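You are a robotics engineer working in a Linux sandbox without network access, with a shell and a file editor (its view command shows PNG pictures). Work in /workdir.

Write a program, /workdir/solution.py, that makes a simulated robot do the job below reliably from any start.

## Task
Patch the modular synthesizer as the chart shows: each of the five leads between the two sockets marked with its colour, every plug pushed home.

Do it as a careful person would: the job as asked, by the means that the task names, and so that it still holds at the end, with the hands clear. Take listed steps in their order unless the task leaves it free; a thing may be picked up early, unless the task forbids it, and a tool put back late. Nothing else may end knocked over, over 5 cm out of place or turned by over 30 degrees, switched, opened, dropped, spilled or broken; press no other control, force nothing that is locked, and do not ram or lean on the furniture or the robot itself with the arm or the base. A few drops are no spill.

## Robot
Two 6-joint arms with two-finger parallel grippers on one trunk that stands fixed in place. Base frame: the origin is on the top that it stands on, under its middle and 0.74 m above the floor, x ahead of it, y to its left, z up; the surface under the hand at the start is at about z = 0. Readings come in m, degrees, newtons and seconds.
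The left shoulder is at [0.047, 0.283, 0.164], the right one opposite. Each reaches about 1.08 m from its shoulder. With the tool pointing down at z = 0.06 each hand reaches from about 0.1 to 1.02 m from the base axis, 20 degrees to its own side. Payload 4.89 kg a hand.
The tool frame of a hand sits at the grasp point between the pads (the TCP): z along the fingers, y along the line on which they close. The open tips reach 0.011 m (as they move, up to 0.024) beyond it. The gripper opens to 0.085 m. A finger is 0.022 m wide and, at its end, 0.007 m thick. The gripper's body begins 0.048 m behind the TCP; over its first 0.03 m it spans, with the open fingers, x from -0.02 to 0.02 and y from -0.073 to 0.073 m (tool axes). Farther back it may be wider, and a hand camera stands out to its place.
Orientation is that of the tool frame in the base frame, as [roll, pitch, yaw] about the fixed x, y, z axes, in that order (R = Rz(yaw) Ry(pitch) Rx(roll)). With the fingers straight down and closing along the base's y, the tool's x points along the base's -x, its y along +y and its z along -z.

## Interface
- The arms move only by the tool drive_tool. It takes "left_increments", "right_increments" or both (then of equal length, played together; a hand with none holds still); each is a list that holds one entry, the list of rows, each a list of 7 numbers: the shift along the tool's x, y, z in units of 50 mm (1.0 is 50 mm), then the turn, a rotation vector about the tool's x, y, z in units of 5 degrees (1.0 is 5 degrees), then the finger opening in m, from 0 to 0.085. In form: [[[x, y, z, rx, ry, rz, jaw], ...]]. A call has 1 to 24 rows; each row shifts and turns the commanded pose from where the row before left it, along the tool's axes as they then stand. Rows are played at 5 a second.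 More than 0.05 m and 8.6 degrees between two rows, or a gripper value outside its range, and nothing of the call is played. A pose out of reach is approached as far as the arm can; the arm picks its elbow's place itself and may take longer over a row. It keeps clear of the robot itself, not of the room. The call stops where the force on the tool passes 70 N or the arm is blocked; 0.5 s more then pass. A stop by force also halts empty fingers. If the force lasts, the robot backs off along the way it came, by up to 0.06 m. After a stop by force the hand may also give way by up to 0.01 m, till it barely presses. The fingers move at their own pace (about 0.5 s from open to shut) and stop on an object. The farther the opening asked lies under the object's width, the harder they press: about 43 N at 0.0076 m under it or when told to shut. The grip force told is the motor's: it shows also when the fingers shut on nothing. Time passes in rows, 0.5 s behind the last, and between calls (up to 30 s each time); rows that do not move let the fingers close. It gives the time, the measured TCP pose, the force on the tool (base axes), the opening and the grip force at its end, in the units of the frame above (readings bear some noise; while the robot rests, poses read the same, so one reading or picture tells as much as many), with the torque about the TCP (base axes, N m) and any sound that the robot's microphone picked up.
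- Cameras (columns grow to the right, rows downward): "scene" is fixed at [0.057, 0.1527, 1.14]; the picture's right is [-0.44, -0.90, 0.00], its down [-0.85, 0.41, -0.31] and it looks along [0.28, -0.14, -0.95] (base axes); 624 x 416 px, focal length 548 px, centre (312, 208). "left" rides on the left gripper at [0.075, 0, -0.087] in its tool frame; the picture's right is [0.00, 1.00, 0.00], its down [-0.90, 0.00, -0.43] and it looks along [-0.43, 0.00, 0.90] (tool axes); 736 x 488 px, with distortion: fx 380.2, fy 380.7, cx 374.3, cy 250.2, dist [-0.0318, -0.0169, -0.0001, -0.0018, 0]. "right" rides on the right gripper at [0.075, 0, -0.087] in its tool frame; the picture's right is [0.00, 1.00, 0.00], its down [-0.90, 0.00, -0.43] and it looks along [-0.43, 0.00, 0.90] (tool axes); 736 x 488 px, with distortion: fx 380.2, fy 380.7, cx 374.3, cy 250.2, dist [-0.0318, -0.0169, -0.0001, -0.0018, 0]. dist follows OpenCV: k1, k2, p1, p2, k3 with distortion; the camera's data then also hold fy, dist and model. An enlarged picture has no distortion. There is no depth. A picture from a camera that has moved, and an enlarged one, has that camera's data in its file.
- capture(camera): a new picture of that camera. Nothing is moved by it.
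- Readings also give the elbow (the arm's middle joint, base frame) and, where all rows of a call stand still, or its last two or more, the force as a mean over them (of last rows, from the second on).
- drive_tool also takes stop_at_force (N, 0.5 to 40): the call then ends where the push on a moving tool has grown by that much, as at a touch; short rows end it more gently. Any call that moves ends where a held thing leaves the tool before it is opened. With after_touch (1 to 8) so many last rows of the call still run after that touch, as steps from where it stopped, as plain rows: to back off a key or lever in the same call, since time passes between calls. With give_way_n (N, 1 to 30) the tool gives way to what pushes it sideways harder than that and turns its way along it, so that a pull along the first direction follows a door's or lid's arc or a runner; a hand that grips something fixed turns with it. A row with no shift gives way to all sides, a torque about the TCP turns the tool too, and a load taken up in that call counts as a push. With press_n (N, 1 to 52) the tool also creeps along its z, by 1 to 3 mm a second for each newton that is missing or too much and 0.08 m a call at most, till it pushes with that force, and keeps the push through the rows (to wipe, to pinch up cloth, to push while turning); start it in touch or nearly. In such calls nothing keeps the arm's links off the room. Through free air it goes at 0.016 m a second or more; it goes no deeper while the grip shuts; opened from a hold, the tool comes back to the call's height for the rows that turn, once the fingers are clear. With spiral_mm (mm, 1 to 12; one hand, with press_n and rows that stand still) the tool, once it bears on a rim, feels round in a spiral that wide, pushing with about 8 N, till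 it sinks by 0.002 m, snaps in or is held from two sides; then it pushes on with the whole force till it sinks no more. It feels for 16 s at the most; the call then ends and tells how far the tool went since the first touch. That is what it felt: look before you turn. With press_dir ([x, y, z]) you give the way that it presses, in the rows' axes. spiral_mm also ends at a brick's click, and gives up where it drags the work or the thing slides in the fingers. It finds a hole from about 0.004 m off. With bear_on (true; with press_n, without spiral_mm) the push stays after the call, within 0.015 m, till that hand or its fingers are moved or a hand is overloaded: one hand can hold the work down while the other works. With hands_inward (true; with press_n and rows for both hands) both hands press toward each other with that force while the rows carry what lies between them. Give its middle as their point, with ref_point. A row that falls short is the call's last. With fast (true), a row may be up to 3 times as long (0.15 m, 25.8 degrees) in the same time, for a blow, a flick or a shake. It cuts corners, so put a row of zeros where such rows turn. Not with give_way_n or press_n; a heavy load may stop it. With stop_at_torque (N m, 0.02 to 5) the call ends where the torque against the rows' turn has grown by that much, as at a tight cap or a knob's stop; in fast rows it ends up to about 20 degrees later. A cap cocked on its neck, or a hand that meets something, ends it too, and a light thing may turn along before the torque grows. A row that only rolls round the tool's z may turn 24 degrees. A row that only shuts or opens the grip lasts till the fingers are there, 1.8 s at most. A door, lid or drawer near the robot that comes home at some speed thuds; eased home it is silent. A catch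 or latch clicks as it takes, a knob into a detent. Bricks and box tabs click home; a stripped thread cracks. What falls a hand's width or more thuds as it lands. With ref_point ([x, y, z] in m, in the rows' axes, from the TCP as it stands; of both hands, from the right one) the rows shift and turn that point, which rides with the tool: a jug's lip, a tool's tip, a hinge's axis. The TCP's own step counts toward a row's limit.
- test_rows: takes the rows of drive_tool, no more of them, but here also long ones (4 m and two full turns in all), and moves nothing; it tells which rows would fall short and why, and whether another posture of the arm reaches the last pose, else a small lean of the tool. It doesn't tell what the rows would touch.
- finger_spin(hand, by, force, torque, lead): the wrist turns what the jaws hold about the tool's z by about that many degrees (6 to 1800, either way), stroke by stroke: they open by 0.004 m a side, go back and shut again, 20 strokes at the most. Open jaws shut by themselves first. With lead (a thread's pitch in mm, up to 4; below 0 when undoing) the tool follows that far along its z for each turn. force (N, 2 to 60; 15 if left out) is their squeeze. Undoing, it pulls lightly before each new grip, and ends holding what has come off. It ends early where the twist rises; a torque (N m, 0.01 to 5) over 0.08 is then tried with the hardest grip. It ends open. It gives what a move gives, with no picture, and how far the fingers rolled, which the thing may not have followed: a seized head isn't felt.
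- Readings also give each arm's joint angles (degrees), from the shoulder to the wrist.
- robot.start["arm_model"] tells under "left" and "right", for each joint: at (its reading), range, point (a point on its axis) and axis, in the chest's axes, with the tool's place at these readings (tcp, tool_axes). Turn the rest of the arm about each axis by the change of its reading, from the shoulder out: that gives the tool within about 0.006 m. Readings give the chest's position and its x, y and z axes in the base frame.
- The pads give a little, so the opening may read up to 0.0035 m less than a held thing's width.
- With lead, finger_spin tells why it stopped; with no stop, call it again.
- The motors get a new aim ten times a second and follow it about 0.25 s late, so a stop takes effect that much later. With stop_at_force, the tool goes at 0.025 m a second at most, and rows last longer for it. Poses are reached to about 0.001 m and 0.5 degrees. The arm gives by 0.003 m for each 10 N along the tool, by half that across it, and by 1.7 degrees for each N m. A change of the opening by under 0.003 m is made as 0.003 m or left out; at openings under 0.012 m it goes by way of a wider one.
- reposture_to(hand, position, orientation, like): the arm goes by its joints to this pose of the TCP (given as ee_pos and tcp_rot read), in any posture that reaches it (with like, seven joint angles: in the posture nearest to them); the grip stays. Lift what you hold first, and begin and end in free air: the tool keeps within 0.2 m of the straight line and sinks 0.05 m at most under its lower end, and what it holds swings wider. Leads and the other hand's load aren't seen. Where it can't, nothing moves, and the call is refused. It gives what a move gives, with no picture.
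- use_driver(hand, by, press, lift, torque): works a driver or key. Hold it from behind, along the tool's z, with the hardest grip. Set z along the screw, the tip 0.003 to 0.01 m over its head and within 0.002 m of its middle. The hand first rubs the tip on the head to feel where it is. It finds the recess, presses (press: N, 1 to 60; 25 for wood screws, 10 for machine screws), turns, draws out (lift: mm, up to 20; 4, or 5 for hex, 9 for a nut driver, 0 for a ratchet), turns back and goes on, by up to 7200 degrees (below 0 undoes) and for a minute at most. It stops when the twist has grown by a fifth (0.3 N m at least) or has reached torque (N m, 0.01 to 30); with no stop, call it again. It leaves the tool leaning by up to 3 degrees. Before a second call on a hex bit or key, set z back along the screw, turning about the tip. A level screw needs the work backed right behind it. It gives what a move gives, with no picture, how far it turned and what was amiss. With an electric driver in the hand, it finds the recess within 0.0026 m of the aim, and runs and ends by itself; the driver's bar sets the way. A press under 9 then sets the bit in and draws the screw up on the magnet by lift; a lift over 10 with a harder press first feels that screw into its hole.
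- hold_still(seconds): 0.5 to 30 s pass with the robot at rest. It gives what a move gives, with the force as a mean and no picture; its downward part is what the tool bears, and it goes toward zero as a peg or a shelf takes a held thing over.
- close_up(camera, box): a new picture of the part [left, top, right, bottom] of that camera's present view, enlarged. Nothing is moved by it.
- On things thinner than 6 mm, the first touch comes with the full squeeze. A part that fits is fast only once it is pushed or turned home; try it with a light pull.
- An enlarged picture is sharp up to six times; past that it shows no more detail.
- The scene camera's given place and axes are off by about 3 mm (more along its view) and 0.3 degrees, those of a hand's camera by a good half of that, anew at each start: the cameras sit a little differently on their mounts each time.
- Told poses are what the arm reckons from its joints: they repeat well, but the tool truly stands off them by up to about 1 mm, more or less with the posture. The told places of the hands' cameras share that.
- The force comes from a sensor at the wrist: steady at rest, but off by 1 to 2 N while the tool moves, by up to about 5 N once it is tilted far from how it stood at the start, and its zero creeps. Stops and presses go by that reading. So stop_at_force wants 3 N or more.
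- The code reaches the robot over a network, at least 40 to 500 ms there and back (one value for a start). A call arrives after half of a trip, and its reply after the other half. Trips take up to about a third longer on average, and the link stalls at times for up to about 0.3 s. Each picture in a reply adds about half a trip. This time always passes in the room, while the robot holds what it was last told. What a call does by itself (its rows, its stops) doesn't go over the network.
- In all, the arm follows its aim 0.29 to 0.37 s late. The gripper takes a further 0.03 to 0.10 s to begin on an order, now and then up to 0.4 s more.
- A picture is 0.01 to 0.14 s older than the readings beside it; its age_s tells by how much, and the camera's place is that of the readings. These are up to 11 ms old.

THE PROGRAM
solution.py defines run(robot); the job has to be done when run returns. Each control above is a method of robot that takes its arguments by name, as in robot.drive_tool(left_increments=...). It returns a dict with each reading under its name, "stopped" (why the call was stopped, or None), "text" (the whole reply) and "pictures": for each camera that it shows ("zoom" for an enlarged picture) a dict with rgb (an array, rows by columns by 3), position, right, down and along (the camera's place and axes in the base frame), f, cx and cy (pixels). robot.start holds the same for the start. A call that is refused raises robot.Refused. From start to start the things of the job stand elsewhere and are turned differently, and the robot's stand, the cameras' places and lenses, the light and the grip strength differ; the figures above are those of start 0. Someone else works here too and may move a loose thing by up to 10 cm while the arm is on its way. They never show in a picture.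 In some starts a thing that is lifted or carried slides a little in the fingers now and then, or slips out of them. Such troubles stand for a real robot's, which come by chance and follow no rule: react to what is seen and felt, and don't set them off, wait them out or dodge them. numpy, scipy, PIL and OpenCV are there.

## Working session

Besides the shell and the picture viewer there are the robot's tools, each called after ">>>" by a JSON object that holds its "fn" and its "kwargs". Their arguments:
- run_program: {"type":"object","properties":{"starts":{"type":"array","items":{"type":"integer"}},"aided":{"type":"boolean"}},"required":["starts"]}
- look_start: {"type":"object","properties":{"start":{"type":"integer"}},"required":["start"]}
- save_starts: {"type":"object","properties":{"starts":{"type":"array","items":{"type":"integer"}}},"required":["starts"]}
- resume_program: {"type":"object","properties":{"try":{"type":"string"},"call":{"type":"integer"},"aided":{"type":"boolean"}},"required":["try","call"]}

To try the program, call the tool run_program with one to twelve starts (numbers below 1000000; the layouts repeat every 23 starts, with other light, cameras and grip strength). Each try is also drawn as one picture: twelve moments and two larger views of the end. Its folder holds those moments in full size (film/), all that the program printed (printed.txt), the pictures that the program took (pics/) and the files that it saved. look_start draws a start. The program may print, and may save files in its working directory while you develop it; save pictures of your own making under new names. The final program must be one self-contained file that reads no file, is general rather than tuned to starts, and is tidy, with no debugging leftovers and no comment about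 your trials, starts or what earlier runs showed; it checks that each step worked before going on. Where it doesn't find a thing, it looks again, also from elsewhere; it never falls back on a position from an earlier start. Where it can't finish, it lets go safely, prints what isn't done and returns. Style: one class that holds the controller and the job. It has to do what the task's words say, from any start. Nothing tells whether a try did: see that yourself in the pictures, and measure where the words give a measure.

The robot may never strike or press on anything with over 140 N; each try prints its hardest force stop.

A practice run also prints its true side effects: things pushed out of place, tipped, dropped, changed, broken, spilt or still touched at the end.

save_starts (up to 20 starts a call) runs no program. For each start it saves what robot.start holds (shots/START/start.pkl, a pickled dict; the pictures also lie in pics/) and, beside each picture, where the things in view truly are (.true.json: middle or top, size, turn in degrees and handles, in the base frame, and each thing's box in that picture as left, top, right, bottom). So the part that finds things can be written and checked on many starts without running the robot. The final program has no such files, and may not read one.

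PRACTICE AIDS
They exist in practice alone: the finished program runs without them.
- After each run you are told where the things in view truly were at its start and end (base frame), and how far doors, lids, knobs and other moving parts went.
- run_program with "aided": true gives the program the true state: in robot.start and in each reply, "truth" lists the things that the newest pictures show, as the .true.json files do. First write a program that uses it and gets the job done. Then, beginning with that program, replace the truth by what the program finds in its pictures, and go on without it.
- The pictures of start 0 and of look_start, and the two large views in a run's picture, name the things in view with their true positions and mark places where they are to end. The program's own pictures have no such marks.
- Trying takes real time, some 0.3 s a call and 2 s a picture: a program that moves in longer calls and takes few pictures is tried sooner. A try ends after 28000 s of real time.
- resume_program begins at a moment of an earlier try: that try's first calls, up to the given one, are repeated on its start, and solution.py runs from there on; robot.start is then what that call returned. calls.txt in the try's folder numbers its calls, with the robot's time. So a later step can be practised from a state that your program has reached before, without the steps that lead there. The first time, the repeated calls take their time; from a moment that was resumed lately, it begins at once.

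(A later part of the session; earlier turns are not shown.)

```bash
cd /workdir && cat src/6_hands.py
```

```text
    # ------------------------------------------------------------------ picking a plug up

    def pin_grips(self, plug):
        """Ways to pinch a plug's pin from above, as (cost, place, axes)."""
        sideways = unit(cross(plug.axis, UP) + 1e-6 * LEFT)
        grips = []
        for lean, roll, depth in itertools.product(np.radians([0, 10, -10, 20, -20, 34, -34]),
                                                   np.radians([0, 12, -12, 25, -25]), (0.0053, 0.004, 0.0028)):
            down = spin(plug.axis, roll) @ cross(plug.axis, sideways)
            axes = frame(down * np.cos(lean) - plug.axis * np.sin(lean), plug.axis)
            deep = depth - 0.022 * max(np.sin(lean), 0)
            back = PIN_END - 0.0045 - (deep + BARREL_RADIUS) * max(-np.tan(lean), 0)
            corner = point_on(plug, back) + deep * down
            cost = abs(lean) + 1.5 * abs(roll) + 150 * (0.0053 - depth) + 0.3 * angle_between(axes[:, 2], -UP)
            cost += 2 * (lean < -0.4)  # leaves the other hand no room, but serves to lay the plug elsewhere
            grips.append((cost, corner + axes @ [0.011, 0, -FINGERTIP], axes))
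        return self.ranked(grips)

    def grip_options(self, hand, plug, grips, others=None):
        """Those of the grips that this hand can make, each with the state above it from which it goes down."""
        neighbours = [beads(other.tip, point_on(other, PLUG_END), BARREL_RADIUS, 0.008)
                      for plugs in self.loose.values() for other in plugs
                      if norm(other.tip - plug.tip) > 0.005]
        neighbours = np.vstack([np.zeros((0, 4))] + neighbours)
        for cost, place, axes in grips:
            state = self.posture(hand, place, axes)
            if not state or self.clearance({hand: state}, others, {hand: 0.006}) < 0.0008:
                continue
            for width, approach in itertools.product((0.03, 0.02), (UP, -axes[:, 2])):
                way = [self.shifted(state, rise * approach) for rise in (0, 0.025, 0.05, 0.075, 0.1)]
                if (all(way) and abs(way[-1].joints[5] - state.joints[5]) < 1
                        and self.gap(self.spheres(state, width)[1], neighbours) > 0.002
                        and all(self.clearance({hand: step}, others, {hand: width}) > 0.0008 for step in way)):
                    yield Record(goals={hand: way[-1]}, grip=state, width=width, approach=approach, cost=cost)
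                    break

    def rest(self, plug, colour):
        """The measured plug, laid flat on the table or the panel if that is where it lies."""
        middle = point_on(plug, BARREL_MIDDLE)
        on_case = box_distance(self.case, level(middle) + 0.03 * UP) < 0
        height = BARREL_RADIUS + CASE_HEIGHT * on_case
        eye = np.mean([view.eye for view in plug.views], axis=0)
        slack = 0.01 * norm(eye - middle)
        if middle[2] < height + slack and abs(plug.axis[2]) < 80 * slack:
            axis = unit(level(plug.axis))
            middle = eye + (middle - eye) * (height - eye[2]) / (middle[2] - eye[2])
            flat = self.fit_plug(plug.views, colour, Record(tip=middle + axis * BARREL_MIDDLE, axis=axis),
                                 (0.005, 0.005, 1e-5, 0.3, 1e-3), search=0.002)
            if flat:
                plug.tip, plug.axis = flat.tip, flat.axis
        return plug

    def curl(self, colour, plug):
        """The side of a plug to which its lead curls: 1 for left, -1 for right, 0 if the other plug is unknown."""
        return np.sign(sum((other.tip - plug.tip) @ cross(UP, plug.axis) for other in self.loose[colour]))

    def grips(self, hand, radius):
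        return abs(self.width(hand) - 2 * radius) < 0.003

    def pick(self, hand, colour, plug):
        """Pinch a plug by its pin and lift it."""
        self.log("PICK", hand, colour, plug.tip * 1000, plug.axis)  #D
        option = self.travel(self.grip_options(hand, plug, self.pin_grips(plug)))
        self.log("grip", option.cost, option.width, option.approach, option.grip.axes[:, 2])  #D
        self.jaw[hand] = option.width
        self.glide(self.shifted(option.grip, 0.05 * option.approach))
        view = self.snap(hand)
        still = self.fit_plug([view], colour, plug, (0.005, 0.005, 0.0005, 0.1, 0.02))
        self.log("still", still and (still.match, still.support, (still.tip - plug.tip) * 1000))  #D
        if not still or still.match < 0.5 or norm(point_on(still, BARREL_MIDDLE) - point_on(plug, BARREL_MIDDLE)) > 0.003:
            self.glide(option.goals[hand])
            raise RuntimeError(f"the {colour} plug is no longer where it was seen")
        self.glide(self.shifted(option.grip, 0.008 * option.approach))
        touched = self.nudge(hand, option.grip.place - self.state(hand).place, stop_at_force=4)
        if touched:
            self.nudge(hand, 0.001 * option.approach)
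        state = self.state(hand)
        self.log("  down", (state.place - option.grip.place) * 1000, touched)  #D
        self.set_jaw(hand, 0.0)
        if not self.grips(hand, PIN_RADIUS):
            self.set_jaw(hand, option.width)
            self.glide(option.goals[hand])
            raise RuntimeError(f"the fingers did not close on the {colour} pin")
        flat = np.array([1, 0, 1])
        self.held[hand] = Record(colour=colour, by_pin=True, tip=(plug.tip - state.place) @ state.axes * flat,
                                 axis=unit(plug.axis @ state.axes * flat))
        self.curls[colour] = self.curl(colour, plug)
        self.loose[colour] = [other for other in self.loose[colour] if norm(other.tip - plug.tip) > 0.005]
        self.glide(option.goals[hand])

    # ------------------------------------------------------------------ handing it over

    def aim(self, hand, hold, tip, axis, sideways):
        """The state in which a hand that holds a plug in this way has its tip here, pointing along the axis."""
        axes = frame(axis, sideways) @ frame(hold.axis, LEFT).T
        return self.posture(hand, tip - axes @ hold.tip, axes)

    def taking(self, taker, plug, sideways):
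        """The taker's states for a handover: two to look from, one in line with the plug, and the grip."""
        grip = self.aim(taker, BARREL_HOLD, plug.tip, plug.axis, sideways)
        if not grip:
            return None
        shifts = [(0.005, 0.035, -0.09), (0.005, -0.035, -0.09), (0, 0, -0.06)]
        states = [self.shifted(grip, grip.axes @ shift) for shift in shifts] + [grip]
        return states if all(states) and np.ptp([state.joints[5] for state in states]) < 1 else None

    def meetings(self, giver, anchor=None):
        """Options for where to hand the held plug over, the best first; the anchor is where its cable is fast."""
        taker, hold, now = OTHER[giver], self.held[giver], self.state(giver)
        places = []
        for x, y, z, bearing in itertools.product(np.arange(0.2, 0.51, 0.05), np.arange(-0.5, 0.51, 0.05), (0.16, 0.23),
                                                  np.radians(np.arange(0, 360, 15))):
            tip, outward = np.array([x, y, z]), heading(bearing)
            cost = 0.4 * angle_between(outward, SIDE[giver] * LEFT) + 2 * z
            if anchor is None:
                cost += 2 * norm(level(tip - now.place)) + abs(x - 0.33) - 4 * z
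            else:
                span = norm(tip - 0.062 * outward + 0.037 * UP - anchor)
                if span > SPAN - 0.02:
                    continue
                cost += 5 * abs(span - 0.23) + 0.8 * angle_between(outward, unit(level(tip - anchor))) + abs(x - 0.33)
            places.append((cost, tip, outward))
        options = []
        for cost, tip, outward in sorted(places, key=lambda place: place[0])[:1500]:
            for extra, pitch in ((0, 0.55), (0.25, 0.85), (0.4, 0.25)):
                axis, sideways = outward * np.cos(pitch) - UP * np.sin(pitch), cross(outward, UP)
                state = self.aim(giver, hold, tip, axis, sideways)
                if state:
                    options.append((cost + extra + 0.25 * abs(state.joints[5] - now.joints[5]), state, sideways))
        for cost, state, sideways in self.ranked(options):
            steps = self.taking(taker, self.plug_in(state), sideways)
            away = self.shifted(state, -0.08 * state.axes[:, 2])
            if (steps and away and self.clearance({giver: state}, {taker: steps[0]}, {taker: 0.04}, True) >= MARGIN
                    and self.clearance({giver: away}, {taker: steps[-1]}, {giver: 0.03, taker: 0.04}) >= 0.006
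                    and all(self.clearance({taker: step}, {giver: state}, {taker: 0.04}, step is not steps[-1])
                            >= (0.006 if step is steps[-1] else MARGIN) for step in steps[::-1])):
                yield Record(goals={giver: state}, cost=cost)

    def anchor(self, colour):
        fast = [self.sockets[index] + (PLUG_END - PIN_END) * UP for index in self.patch[colour] if index in self.filled]
        return fast[0] if fast else None

    def hand_over(self, giver):
        """Pass the plug that one hand holds by the pin to the other, which takes it by the barrel."""
        taker, colour = OTHER[giver], self.held[giver].colour
        self.park(taker)
        option = self.travel(option for option in self.meetings(giver, self.anchor(colour))
                             if self.clearance(option.goals, roomy=True) >= MARGIN)
        self.log("meeting", option.cost)  #D
        state = self.state(giver)
        plug = self.plug_in(state)
        self.log("HANDOVER", giver, plug.tip * 1000, plug.axis)  #D
        steps = self.taking(taker, plug, state.axes[:, 1])
        if not steps:
            raise RuntimeError("the plug is out of the other hand's reach")
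        self.travel(iter([Record(goals={taker: steps[0]})]), {taker: 0.04})
        views = [self.snap(taker)]
        self.glide(steps[1])
        views.append(self.snap(taker))
        seen = self.fit_plug(views, colour, plug, (0.005, 0.002, 0.004, 0.03, 0.15), state.axes[:, 1])
        self.log("seen", seen and (seen.match, seen.support, (seen.tip - plug.tip) @ state.axes * 1000, (seen.axis - plug.axis) @ state.axes))  #D
        if not seen or seen.match < 0.6:
            seen = next((found for found in self.find_plugs(views, colour) if norm(found.tip - plug.tip) < 0.04), None)
        if not seen:
            raise RuntimeError(f"the {colour} plug was not seen in the {giver} hand")
        steps = self.taking(taker, seen, state.axes[:, 1])
        if not steps or self.clearance({taker: steps[3]}, None, {taker: 0.04}) < 0.002:
            raise RuntimeError(f"the {colour} plug lies awkwardly in the {giver} hand")
        self.glide(steps[2])
        self.glide(steps[3], step=0.015)
        if norm(self.state(taker).place - steps[3].place) > 0.001:
            self.glide(steps[3])
        grip = self.state(taker)
        self.set_jaw(taker, 0.0)
        if not self.grips(taker, BARREL_RADIUS):
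            self.set_jaw(taker, 0.04)
            self.glide(steps[2])
            raise RuntimeError(f"the fingers did not close on the {colour} barrel")
        flat = np.array([1, 0, 1])
        self.set_jaw(giver, 0.03)
        self.held[giver] = None
        self.held[taker] = Record(colour=colour, by_pin=False, tip=(seen.tip - grip.place) @ grip.axes * flat,
                                  axis=unit(seen.axis @ grip.axes * flat))
        self.glide(self.shifted(state, -0.08 * state.axes[:, 2]))

    def check_hold(self, hand):
        """See where the plug sits in the fingers now."""
        state, hold, view = self.state(hand), self.held[hand], self.snap(hand)
        seen = self.fit_plug([view], hold.colour, self.plug_in(state), (0.004, 0.0005, 0.001, 0.01, 0.03), state.axes[:, 1])
        self.log("hold", seen and (seen.match, seen.support, ((seen.tip - state.place) @ state.axes - hold.tip) * 1000, seen.axis @ state.axes - hold.axis))  #D
        if seen and seen.match > 0.6:
            hold.tip = (seen.tip - state.place) @ state.axes * [1, 0, 1]
            hold.axis = unit(seen.axis @ state.axes * [1, 0, 1])

    # ------------------------------------------------------------------ plugging it in

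    def upright(self, hand, tip, trail):
        """The state with the held plug pointing down, its tip here and its cable leaving towards the trail."""
        hold = self.held[hand] if self.held[hand] and not self.held[hand].by_pin else BARREL_HOLD
        return self.aim(hand, hold, tip, -UP, cross(UP, trail))

    def descent(self, hand, index, trail):
        """The states on the way down into a socket, if the hand can take it; else None."""
        states = [self.upright(hand, self.sockets[index] + height * UP, trail) for height in (HOVER, 0.03, 0, -PIN_END)]
        others = {OTHER[hand]: self.parked(OTHER[hand])}
        if (all(states) and np.ptp([state.joints[5] for state in states]) < 1
                and all(self.clearance({hand: state}, others, {hand: 0.028}, skip=index) >= 0.004
                        for state in states[::-1])):
            return states
        return None

    def covering(self, colour, ends):
        """How much a lead's loop would be in the way of the other leads' empty sockets; ends are (socket, trail)."""
        (a, a_trail), (b, b_trail) = ((self.sockets[index], trail) for index, trail in ends)
        for reach in np.arange(0.13, 0, -0.01):
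            corners = np.array([a, a + reach * a_trail, b + reach * b_trail, b])
            if norm(np.diff(corners, axis=0)).sum() < 0.85 * CABLE_LENGTH:
                break
        empty = self.sockets[[index for name in HUES if name != colour for index in self.missing(name)]]
        gaps = np.min([segment_distance(*pair, empty) for pair in zip(corners, corners[1:])], axis=0)
        return np.exp(-(gaps / 0.035) ** 2).sum()

    def crowding(self, colour, spot):
        """How hard a pin would be to reach at this place on the table."""
        others = [point_on(plug, np.linspace(0, 0.22, 23)) for name in HUES if name != colour for plug in self.loose[name]]
        limits = [box_distance(self.case, spot) - 0.08, box_distance(self.chart, spot) - 0.09, self.wall - 0.12 - spot[0],
                  norm(spot) - 0.26, 0.45 - abs(spot[1]),
                  *(norm(level(spot - arm.points[0])) - 0.24 for arm in self.arms.values()),
                  *(0.5 * (norm(level(points - spot)).min() - 0.05) for points in others)]
        return -15 * np.minimum(limits, 0).sum()

    def trail_options(self, colour, curl):
        """Ways to lay a lead out from one of its sockets onto the table, as (cost, socket, trail), the best first."""
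        options = []
        for (index, mate), bearing in itertools.product(itertools.permutations(self.patch[colour]),
                                                        np.radians(np.arange(0, 360, 10))):
            trail, socket = heading(bearing), self.sockets[index]
            spots = level(socket) + LANDINGS @ [trail, curl * cross(trail, UP)]
            cost = np.mean([self.crowding(colour, spot) for spot in spots])
            if cost < 1.2:
                cost += 0.3 * min(self.covering(colour, [(index, trail), (mate, heading(angle))])
                                  for angle in np.radians(np.arange(0, 360, 45)))
                cost += 0.3 * np.exp(-(segment_distance(socket, socket + 0.2 * trail, self.sockets[mate]) / 0.04) ** 2)
                cost += 0.5 * (index in self.trails and trail @ self.trails[index] > 0.99)
                options.append((cost, index, trail))
        return self.ranked(options)

    def landings(self, hand, colour, curl):
        """Options for bringing a hanging lead to one of its sockets so that its other plug comes to lie on free table."""
        others = {OTHER[hand]: self.parked(OTHER[hand])}
        for cost, index, trail in self.trail_options(colour, curl):
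            way = [self.upright(hand, level(self.sockets[index]) + out * trail + height * UP, trail)
                   for out, height in ((0.22, 0.48), (0.22, 0.4), (0.21, 0.27), (0.12, 0.2))]
            way = way if way[0] else way[1:]
            down = all(way) and self.descent(hand, index, trail)
            if (down and np.ptp([state.joints[5] for state in way + down]) < 1.5
                    and all(self.clearance({hand: state}, others) >= MARGIN for state in way)):
                yield Record(goals={hand: way[0]}, way=way[1:] + down[:1], index=index, trail=trail, cost=cost)

    def lay_out(self, hand):
        """Lift the whole lead and carry it to its first socket; gives that socket and the cable's direction."""
        state, colour = self.state(hand), self.held[hand].colour
        rise = (0.48 - self.plug_in(state).tip[2]) * UP
        shifts = (0 * UP, 0.06 * AHEAD, -0.06 * AHEAD, 0.06 * LEFT, -0.06 * LEFT, -0.08 * UP, -0.16 * UP)
        self.travel(self.reachable(hand, [(norm(shift), state.place + rise + shift, state.axes) for shift in shifts]))
        option = self.travel(self.landings(hand, colour, self.curls[colour]))
        self.log("LAY", option.cost, option.index, option.trail, self.curls[colour])  #D
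        self.loose[colour] = []
        for state in option.way:
            self.glide(state)
        return option.index, option.trail

    def bring_over(self, hand):
        """Carry the lead's second plug to its socket; gives that socket and the cable's direction."""
        colour = self.held[hand].colour
        first, index = sorted(self.patch[colour], key=lambda index: index not in self.filled)
        trails = [(self.covering(colour, [(first, self.trails[first]), (index, trail)])
                   + 0.3 * angle_between(trail, unit(self.sockets[first] - self.sockets[index] + 0.05 * self.trails[first])),
                   trail) for trail in map(heading, np.radians(np.arange(0, 360, 15)))]

        def options():
            for _, trail in self.ranked(trails):
                down = self.descent(hand, index, trail)
                if down:
                    yield Record(goals={hand: down[0]}, trail=trail)

        return index, self.travel(options()).trail

    def push_home(self, hand, index):
        """Push the held plug down into a socket step by step, easing off sideways; tells (snapped, depth)."""
        def depth():
            return (self.sockets[index] - self.plug_in(self.state(hand)).tip)[2]

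        rest, snapped = self.force(hand), False
        self.nudge(hand, (depth() - 0.007) * UP, stop_at_force=8)
        trace = []  #D
        for _ in range(20):
            load = self.force(hand) - rest
            trace.append("%.0f:%.0f%s" % (depth() * 1000, load[2], "*" * snapped))  #D
            if load[2] > (22 if snapped else RIM_PUSH if depth() < 0.01 else PUSH) or depth() > PIN_END + 0.007:
                break
            self.nudge(hand, level(load) * 0.00015 * (norm(level(load)) > 1.5) - 0.003 * UP, step=0.002)
            snapped |= "snap" in self.reply["text"]
        self.log("pushed", " ".join(trace), self.reply[hand + "_finger_force"])  #D
        reached = depth()
        self.nudge(hand, (self.force(hand) - rest) * [0.00015, 0.00015, 0.00028])
        return snapped, reached

    def insert(self, hand, index, trail):
        """Push the held plug home, from over its socket, and let go of it."""
        colour, socket = self.held[hand].colour, self.sockets[index]
        self.log("INSERT", hand, colour, index, socket * 1000, trail)  #D
        self.glide(self.upright(hand, socket + 0.02 * UP, trail))
        self.check_hold(hand)
        for offset in (0, 0.003, -0.003, 0.006, -0.006):
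            self.glide(self.upright(hand, socket + 0.01 * UP + offset * trail, trail), step=0.01)
            snapped, depth = self.push_home(hand, index)
            if depth > 0.01:
                break
        if not snapped:
            self.nudge(hand, (max(depth, 0) + 0.02) * UP)
            self.glide(self.shifted(self.state(hand), HOVER * UP))
            raise RuntimeError(f"the {colour} plug did not go home")
        self.set_jaw(hand, 0.028)
        self.held[hand] = None
        self.filled[index], self.trails[index] = colour, trail
        self.withdraw(hand, 0.035 * UP)
        self.standing(index, self.snap(hand))
        self.withdraw(hand, 0.03 * UP - 0.04 * trail)
        self.withdraw(hand, 0.14 * UP - 0.03 * trail)

    def withdraw(self, hand, shift):
        """Move the empty hand away from the panel gently; if a cable has caught on it, work it loose."""
        goal, axes = self.state(hand).place + shift, self.state(hand).axes
        for sidestep in ([0.03, 0, 0], [-0.03, 0.02, 0], [-0.03, -0.02, 0], [0.03, 0.03, 0], [0.03, -0.03, 0]):
            if not self.nudge(hand, goal - self.state(hand).place, step=0.005, stop_at_force=SNAG):
                return
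            self.log("SNAG", self.force(hand), self.state(hand).place * 1000)  #D
            self.scene()  #D
            slack = self.shifted(self.state(hand), level(axes @ sidestep) - 0.02 * UP)
            if slack and self.clearance({hand: slack}) > 0.003:
                self.nudge(hand, slack.place - self.state(hand).place, step=0.005, stop_at_force=2 * SNAG)
            self.set_jaw(hand, 0.078 - self.jaw[hand])
        raise RuntimeError(f"a cable holds the {hand} hand back")

    def standing(self, index, view):
        """How far a plug stands proud of its socket; None if the view doesn't show it there."""
        home = self.sockets[index] - PIN_END * UP
        seen = self.fit_plug([view], self.filled[index], Record(tip=home, axis=-UP), (0.005, 0.0007, 0.0007, 0.02, 0.02))
        self.log("standing", index, seen and (seen.match, seen.support, (seen.tip - home) * 1000))  #D
        return (seen.tip - home)[2] if seen and seen.match > 0.6 and seen.support >= 14 else None

    def unplug(self, index):
        """Draw a plug out of its socket again and keep it in hand."""
        colour, socket = self.filled[index], self.sockets[index]
        self.log("UNPLUG", colour, index)  #D
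        choices = [(abs(turn) - SIDE[hand] * self.trails[index][1], hand, spin(UP, turn) @ self.trails[index])
                   for hand in HANDS for turn in np.radians([0, 15, -15, 30, -30, 50, -50])]
        for _, hand, trail in self.ranked(choices):
            down = self.descent(hand, index, trail)
            if down:
                break
        else:
            raise RuntimeError(f"the {colour} plug cannot be reached in its socket")
        self.park(OTHER[hand])
        self.travel(iter([Record(goals={hand: down[0]})]), {hand: 0.028})
        self.glide(down[-1], step=0.015)
        self.set_jaw(hand, 0.0)
        if not self.grips(hand, BARREL_RADIUS):
            self.set_jaw(hand, 0.028)
            self.glide(down[0])
            raise RuntimeError(f"the fingers did not close on the {colour} barrel")
        self.held[hand] = Record(colour=colour, **vars(BARREL_HOLD))
        del self.filled[index]
        self.nudge(hand, 0.045 * UP)
        self.glide(down[0])

    def put_down(self, hand):
        """Lay the held plug on a free part of the table."""
        hold, now, options = self.held[hand], self.state(hand), []
        anchor = self.anchor(hold.colour)
        self.log("PUT DOWN", hand)  #D
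        for x, y, steeper in itertools.product(np.arange(0.25, 0.56, 0.03), np.arange(-0.45, 0.46, 0.03), (0, 0.3, 0.6)):
            tip = np.array([x, y, 0.015])
            outward = unit(level(tip - (self.case.middle if anchor is None else anchor)))
            cost = self.crowding(hold.colour, level(tip)) + steeper + norm(tip - now.place)
            cost += sum(20 * max(0.09 - norm(level(other.tip - tip)), 0) for other in self.loose[hold.colour])
            if cost < 2.5 and (anchor is None or 0.2 < norm(tip - anchor) < SPAN + 0.02):
                pitch = steeper + (0 if hold.by_pin else 0.6)
                state = self.aim(hand, hold, tip, outward * np.cos(pitch) - UP * np.sin(pitch), cross(outward, UP))
                above = state and self.shifted(state, HOVER * UP)
                if above:
                    options.append((cost, above, state))
        option = self.travel(Record(goals={hand: above}, low=state) for _, above, state in self.ranked(options)
                             if self.clearance({hand: state}, None, {hand: 0.03}) > 0.004
                             and self.clearance({hand: above}, roomy=True) > MARGIN)
        self.glide(option.low)
        self.loose[hold.colour] = [self.plug_in(self.state(hand))]
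        self.set_jaw(hand, 0.03)
        self.held[hand] = None
        self.glide(option.goals[hand])
```

```bash
cd /workdir && cat src/7_job.py src/9_run.py src/3_motion.py
```

```text
    # ------------------------------------------------------------------ the job

    def search(self, colour):
        """Look for a loose plug: first where its lead was laid out, then over the whole table."""
        middle = level(self.case.middle)
        spots = [level(self.sockets[index]) + 0.22 * self.trails[index]
                 for index in self.patch[colour] if index in self.filled]
        spots += [middle + shift for shift in (0.3 * LEFT, -0.3 * LEFT, 0.07 * UP + 0.05 * LEFT, 0.07 * UP - 0.05 * LEFT)]
        spots += [middle + [x, sign * y, 0] for x, y in ((-0.17, 0.15), (0.15, 0.3), (0.12, 0.05), (0, 0.5))
                  for sign in (1, -1)]
        for spot in spots:
            hand = "left" if spot[1] > middle[1] else "right"
            self.park(OTHER[hand])
            self.scene()  #D
            self.note_plugs(self.stereo(hand, spot, SIDE[hand] * LEFT, 0.3))
            self.log("SEARCH", spot * 1000, [(p.tip * 1000, p.axis) for p in self.loose[colour]])  #D
            if self.loose[colour]:
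                return
        raise RuntimeError(f"no loose {colour} plug was found")

    def choose_pick(self, colour, hands):
        """The best (hand, plug) among the loose plugs of a colour, or None."""
        choices = []
        for hand, plug in itertools.product(hands, self.loose[colour]):
            other = OTHER[hand]
            option = next(self.grip_options(hand, plug, self.pin_grips(plug), {other: self.parked(other)}), None)
            if not option:
                continue
            cost = option.cost - 3 * SIDE[hand] * plug.tip[1]
            if self.anchor(colour) is None:
                landing = next(self.landings(other, colour, self.curl(colour, plug)), Record(cost=2))
                cost += 2 * landing.cost + 2.5 * SIDE[hand] * plug.tip[1]
            choices.append((cost, hand, plug))
        self.log("choices", [(round(c, 2), h, (p.tip * 1000).round()) for c, h, p in choices])  #D
        return self.ranked(choices)[0][1:] if choices else None

    def covered(self, index):
        """Look straight down at a socket; gives the points of any cable that runs over it, at the panel's height."""
        socket = self.sockets[index]
        hand = "left" if socket[1] > self.case.middle[1] else "right"
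        self.park(OTHER[hand])
        poses = [(abs(turn), socket + 0.29 * UP - axes @ CAMERA, axes) for turn in np.radians([0, 45, -45, 90, -90])
                 for axes in [frame(-UP, spin(UP, turn) @ -AHEAD)]]
        self.travel(self.reachable(hand, poses, JAW_OPEN), {hand: JAW_OPEN})
        view = self.snap(hand)
        points = socket + np.array([[x, y, 0] for x, y in itertools.product(np.arange(-0.03, 0.0301, 0.001), repeat=2)])
        shown = sum(self.sample(self.tint(view, colour).mask, self.project(view, points)) for colour in HUES) > 0.5
        self.log("COVER", index, norm(points[shown] - socket).min() * 1000 if shown.any() else None)  #D

    def fetch(self, colour):
        """Find a loose plug of the colour and lift it."""
        for index in self.missing(colour) if self.filled else []:
            self.covered(index)
        if not self.loose[colour]:
            self.search(colour)
        plug = self.loose[colour][0]
        hand, plug = self.choose_pick(colour, HANDS) or ("left" if plug.tip[1] > 0 else "right", plug)
        self.park(OTHER[hand])
        views = self.stereo(hand, point_on(plug, BARREL_MIDDLE), plug.axis, 0.19)
        self.note_plugs(views)
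        self.loose[colour] = [plug for plug in self.loose[colour] if getattr(plug, "views", None) is views]
        if not self.loose[colour]:
            raise RuntimeError(f"the {colour} plug is no longer where it was seen")
        choice = self.choose_pick(colour, [hand])
        if choice:
            self.pick(hand, colour, choice[1])
        elif self.anchor(colour) is not None and not self.choose_pick(colour, HANDS):
            self.unplug(next(index for index in self.patch[colour] if index in self.filled))
        else:
            raise RuntimeError(f"no {colour} plug can be gripped")

    def next_lead(self):
        """The lead to go on with: one that is begun, else the one that is the least in the others' way."""
        options = []
        for colour in HUES:
            if self.missing(colour):
                begun = self.anchor(colour) is not None
                costs = [] if begun else [option[0] for curl in (1, -1) for option in self.trail_options(colour, curl)]
                options.append((min(costs, default=2) - 4 * begun + 3 * (self.failures[colour] // 4), colour))
        self.log("order", [(round(c, 2), n) for c, n in options])  #D
        return min(options)[1] if options else None

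    def patch_one(self, colour):
        """Bring one plug of a lead into its socket."""
        self.fetch(colour)
        for hand in HANDS:
            if self.held[hand] and self.held[hand].by_pin:
                self.hand_over(hand)
        hand = next(hand for hand in HANDS if self.held[hand])
        self.park(OTHER[hand])
        self.insert(hand, *(self.lay_out(hand) if self.anchor(colour) is None else self.bring_over(hand)))

    def inspect(self):
        """Look the finished patch over; sockets that turn out empty are taken off the list of those filled."""
        doubtful = set(self.filled)
        for bearing, index in itertools.product((0, 0.7, -0.7, 1.4, -1.4), sorted(doubtful)):
            if index not in doubtful:
                continue
            hand = "left" if self.sockets[index][1] > self.case.middle[1] else "right"
            self.park(OTHER[hand])
            axes = frame(0.3 * heading(bearing) - UP, -heading(bearing))
            view = self.snap_from(hand, self.sockets[index] - 0.17 * axes[:, 2] + 0.03 * axes[:, 0], axes)
            rings = self.on_plane(view, self.find_rings(view, self.sockets[0][2]), self.sockets[0])
            for other in sorted(doubtful):
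                proud = self.standing(other, view) if norm(self.sockets[other] - self.sockets[index]) < 0.1 else None
                if proud is not None and proud < 0.002:
                    doubtful.remove(other)
                elif proud is None and np.any(norm(rings - self.sockets[other]) < 0.003):
                    doubtful.remove(other)
                    self.loose[self.filled.pop(other)] = []
        self.log("INSPECT", doubtful, len(self.filled))  #D

    def recover(self):
        """After a setback, get the hands free and clear."""
        for hand in HANDS:
            hold = self.held[hand]
            if hold and self.width(hand) < 0.002:
                self.held[hand], self.loose[hold.colour] = None, []
            if self.state(hand).place[2] < 0.12:
                self.glide(self.shifted(self.state(hand), 0.08 * UP))
        for hand in sorted(HANDS, key=lambda hand: bool(self.held[hand])):
            if self.held[hand]:
                self.put_down(hand)
            self.park(hand)

    def attempt(self, step, *arguments):
        try:
            step(*arguments)
            return True
        except (RuntimeError, self.robot.Refused) as setback:
            print(f"{self.reply['time_s']:.0f} s: {str(setback)[:70]}")
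            self.log("SETBACK", setback)  #D
            self.scene()  #D
            self.setbacks += 1
            return False

    def run(self):
        self.survey()
        for _ in range(22):
            colour = self.next_lead()
            if not colour:
                self.attempt(self.inspect)
                colour = self.next_lead()
            if not colour:
                break
            if self.attempt(self.patch_one, colour):
                self.setbacks = 0
            else:
                self.failures[colour] += 1
                any(self.attempt(self.recover) for _ in range(4))
        any(self.attempt(self.recover) for _ in range(4))
        self.scene()  #D

def run(robot):
    Patcher(robot).run()
    # ------------------------------------------------------------------ clearance

    def room_gap(self, spheres, roomy=False, skip=None):
        """The least gap between spheres and the room; if roomy, the space of the cables over the panel counts too."""
        points = spheres[:, :3]
        boxes = [box for box in (POLE, self.case, self.chart) if box]
        if roomy and self.filled:
            boxes.append(Record(middle=self.case.middle, axes=self.case.axes, half=self.case.half + [0, 0, 0.075]))
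        gaps = [points[:, 2], self.wall - points[:, 0]] + [box_distance(box, points) for box in boxes]
        standing = [beads(self.sockets[index], self.sockets[index] + 0.045 * UP, 0.009, 0.009)
                    for index in self.filled if index != skip]
        return min((np.min(gaps, axis=0) - spheres[:, 3]).min(), self.gap(spheres, np.vstack([self.bumps] + standing)))

    @staticmethod
    def gap(a, b):
        return (cdist(a[:, :3], b[:, :3]) - a[:, 3:] - b[:, 3]).min() if len(a) and len(b) else np.inf

    def clearance(self, states, others=None, widths=None, roomy=False, skip=None):
        """The least gap of the arms in these states to the room, to themselves and to the other arm."""
        everyone = {hand: self.state(hand) for hand in HANDS if hand not in states} | (others or {}) | states
        bodies = {hand: self.spheres(state, (widths or {}).get(hand)) for hand, state in everyone.items()}
        least = self.gap(*(np.vstack([*links, palm]) for links, palm in bodies.values()))
        for hand, state in states.items():
            links, palm = bodies[hand]
            if roomy and self.held[hand]:
                plug = self.plug_in(state)
                palm = np.vstack([palm, beads(plug.tip, point_on(plug, PLUG_END), BARREL_RADIUS, 0.02)])
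            least = min(least, self.room_gap(np.vstack([*links[2:], palm]), roomy, skip),
                        self.gap(palm, np.vstack(links[:2])), self.gap(palm[palm[:, 3] < 0.04], links[2]),
                        self.gap(np.vstack(links[3:]), np.vstack(links[:2])), self.gap(links[1], POLE_BEADS))
        return least

    def plug_in(self, state):
        """Where the plug that a hand holds is, with the hand in this state."""
        hold = self.held[state.hand]
        return Record(tip=state.place + state.axes @ hold.tip, axis=state.axes @ hold.axis)

    def span(self, states):
        """How far apart the ends of the lead in hand are, where both are fast."""
        holders = [hand for hand in HANDS if self.held[hand]]
        ends = [point_on(self.plug_in(states.get(hand) or self.state(hand)), PLUG_END) for hand in holders]
        ends += [self.sockets[index] + (PLUG_END - PIN_END) * UP for index, colour in self.filled.items()
                 if holders and colour == self.held[holders[0]].colour]
        return norm(ends[0] - ends[1]) if len(ends) == 2 else 0.0

    # ------------------------------------------------------------------ motion

    def turning(self, start, goal):
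        """The tool's axes on the way between two states, by the share of the way; big turns follow the joints."""
        if np.abs(goal.joints - start.joints).max() < 1.0:
            vector = Rotation.from_matrix(start.axes.T @ goal.axes).as_rotvec()
            return lambda share: start.axes @ spin(unit(vector), share * norm(vector))
        tool = self.arms[start.hand].tool
        return lambda share: self.chain(start.hand, start.joints + share * (goal.joints - start.joints))[-1][0] @ tool

    def leg(self, starts, goals, step=0.04):
        """The states, row by row, of a straight move that eases in and out; None if an arm can't follow it."""
        turnings = {hand: self.turning(starts[hand], goal) for hand, goal in goals.items()}
        rows = 0.0
        for hand, goal in goals.items():
            samples = [turnings[hand](share) for share in np.linspace(0, 1, 7)]
            turn = 6 * max(turn_between(a, b) for a, b in zip(samples, samples[1:]))
            rows = max(rows, norm(goal.place - starts[hand].place) / step, turn / np.radians(7.5))
        count = int(np.ceil(rows)) + 2
        speeds = np.minimum(1, np.minimum(np.arange(count) + 0.5, count - np.arange(count) - 0.5) / 2)
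        way, last = [], starts
        for share in np.cumsum(speeds)[:-1] / speeds.sum():
            way.append({hand: self.posture(hand, starts[hand].place + share * (goal.place - starts[hand].place),
                                           turnings[hand](share)) for hand, goal in goals.items()})
            if not all(way[-1].values()):
                return None
        for states in way + [goals]:
            if any(np.abs(states[hand].joints - last[hand].joints).max() > 0.6 for hand in goals):
                return None
            last = states
        return way + [goals]

    def route(self, goals, widths=None, detours=25):
        """Legs that lead to the goals clear of everything and without straining the lead; None if none is found."""
        starts = {hand: self.state(hand) for hand in goals}
        others = {hand: self.state(hand) for hand in HANDS if hand not in goals}
        widths = {hand: max(self.width(hand), (widths or {}).get(hand, 0)) for hand in goals}
        margin = min(MARGIN, *(self.clearance(ends, others, widths, roomy=True) - 0.002 for ends in (starts, goals)))
        slack = max(SPAN, self.span(starts), self.span(goals)) + 0.005

        def raised(states, by):
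            return {hand: self.posture(hand, state.place + by * UP, state.axes) for hand, state in states.items()}

        def aside(scatter):
            share = self.random.uniform(0.2, 0.8)
            return {hand: self.posture(hand, starts[hand].place + share * (goal.place - starts[hand].place)
                                       + self.random.normal(0, scatter, 3) + scatter * UP,
                                       self.turning(starts[hand], goal)(self.random.uniform()))
                    for hand, goal in goals.items()}

        plans = [[], [raised(goals, 0.08)], [raised(starts, 0.08)], [raised(starts, 0.1), raised(goals, 0.1)]]
        for stops in itertools.chain(plans, ([aside(0.05 + 0.1 * i / detours)] for i in range(detours))):
            if not all(all(stop.values()) for stop in stops):
                continue
            legs = []
            for a, b in zip([starts] + stops, stops + [goals]):
                way = self.leg(a, b)
                if not way or any(self.span(states) > slack or self.clearance(states, others, widths, True) < margin
                                  for states in way):
                    break
                legs.append(way)
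            else:
                return legs
        return None

    def drive(self, rows, **options):
        """Play rows for one hand or both; tells why the call stopped, if it did."""
        self.reply = self.robot.drive_tool(**{hand + "_increments": [[[float(value) for value in row] for row in part]]
                                              for hand, part in rows.items()}, **options)
        self.log("STOP", self.reply["stopped"]) if self.reply["stopped"] else None  #D
        return self.reply["stopped"]

    def follow(self, way, **options):
        rows = {}
        for hand in way[0]:
            states = [self.state(hand)] + [states[hand] for states in way]
            rows[hand] = [[*a.axes.T @ (b.place - a.place) / 0.05,
                           *Rotation.from_matrix(a.axes.T @ b.axes).as_rotvec(degrees=True) / 5, self.jaw[hand]]
                          for a, b in zip(states, states[1:])]
        for first in range(0, len(way), 24):
            stopped = self.drive({hand: part[first:first + 24] for hand, part in rows.items()}, **options)
            if stopped:
                raise RuntimeError(f"a move was stopped: {stopped}")
        for hand, goal in way[-1].items():
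            self.log("  at", hand, self.state(hand).place * 1000, "err", (self.state(hand).place - goal.place) * 1000, np.degrees(turn_between(self.state(hand).axes, goal.axes)), "F", self.force(hand), "w", self.width(hand), "j", np.degrees(self.state(hand).joints).round())  #D
            if norm(self.state(hand).place - goal.place) > 0.015:
                raise RuntimeError(f"the {hand} arm fell short of its aim")

    def travel(self, options, widths=None):
        """Go to the first option that has a route; each has its goals for one hand or both. Gives that option."""
        for option in itertools.islice(options, 12):
            legs = self.route(option.goals, widths)
            if legs:
                self.jaw.update(widths or {})
                for way in legs:
                    self.follow(way)
                return option
        raise RuntimeError("no free way was found")

    def glide(self, goal, step=0.025, **options):
        """A short straight move whose way has been checked before."""
        way = goal and self.leg({goal.hand: self.state(goal.hand)}, {goal.hand: goal}, step)
        if not way:
            raise RuntimeError("a straight move is out of reach")
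        self.follow(way, **options)

    def shifted(self, state, shift):
        return self.posture(state.hand, state.place + shift, state.axes)

    def nudge(self, hand, shift, step=0.004, **options):
        """Shift the commanded pose, whatever the arm has given way by; tells whether the call stopped."""
        count = int(np.ceil(norm(shift) / step)) or 1
        return self.drive({hand: [[*self.state(hand).axes.T @ shift / 0.05 / count, 0, 0, 0, self.jaw[hand]]] * count},
                          **options)

    def set_jaw(self, hand, width):
        self.jaw[hand] = width
        self.nudge(hand, np.zeros(3))
        self.log("  jaw", hand, width, self.width(hand), self.reply[hand + "_finger_force"], self.force(hand))  #D

    def reachable(self, hand, poses, width=None, margin=MARGIN):
        """Options for travel out of (cost, place, axes): those that are free, the cheapest and nearest first."""
        now = self.state(hand)
        states = [(cost, self.posture(hand, place, axes)) for cost, place, axes in poses]
        states = [(cost + 0.15 * np.abs(state.joints - now.joints).max(), state) for cost, state in states if state]
        for _, state in self.ranked(states):
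            if self.span({hand: state}) <= SPAN and self.clearance({hand: state}, None, {hand: width}, True) >= margin:
                yield Record(goals={hand: state})

    def parked(self, hand):
        side = SIDE[hand] * LEFT
        return self.posture(hand, 0.36 * AHEAD + 0.54 * side + 0.36 * UP, frame(-UP, -side))

    def park(self, hand):
        side, spot = SIDE[hand] * LEFT, self.parked(hand).place
        if norm(self.state(hand).place - spot) > 0.02:
            poses = [(norm(shift) * 5 + 0.2 * abs(yaw), spot + shift, frame(-UP, spin(UP, yaw) @ -side))
                     for shift in (0 * UP, 0.1 * UP, -0.1 * side) for yaw in np.radians([0, -45, 45, -90, 90])]
            self.travel(self.reachable(hand, poses, JAW_OPEN), {hand: JAW_OPEN})
```

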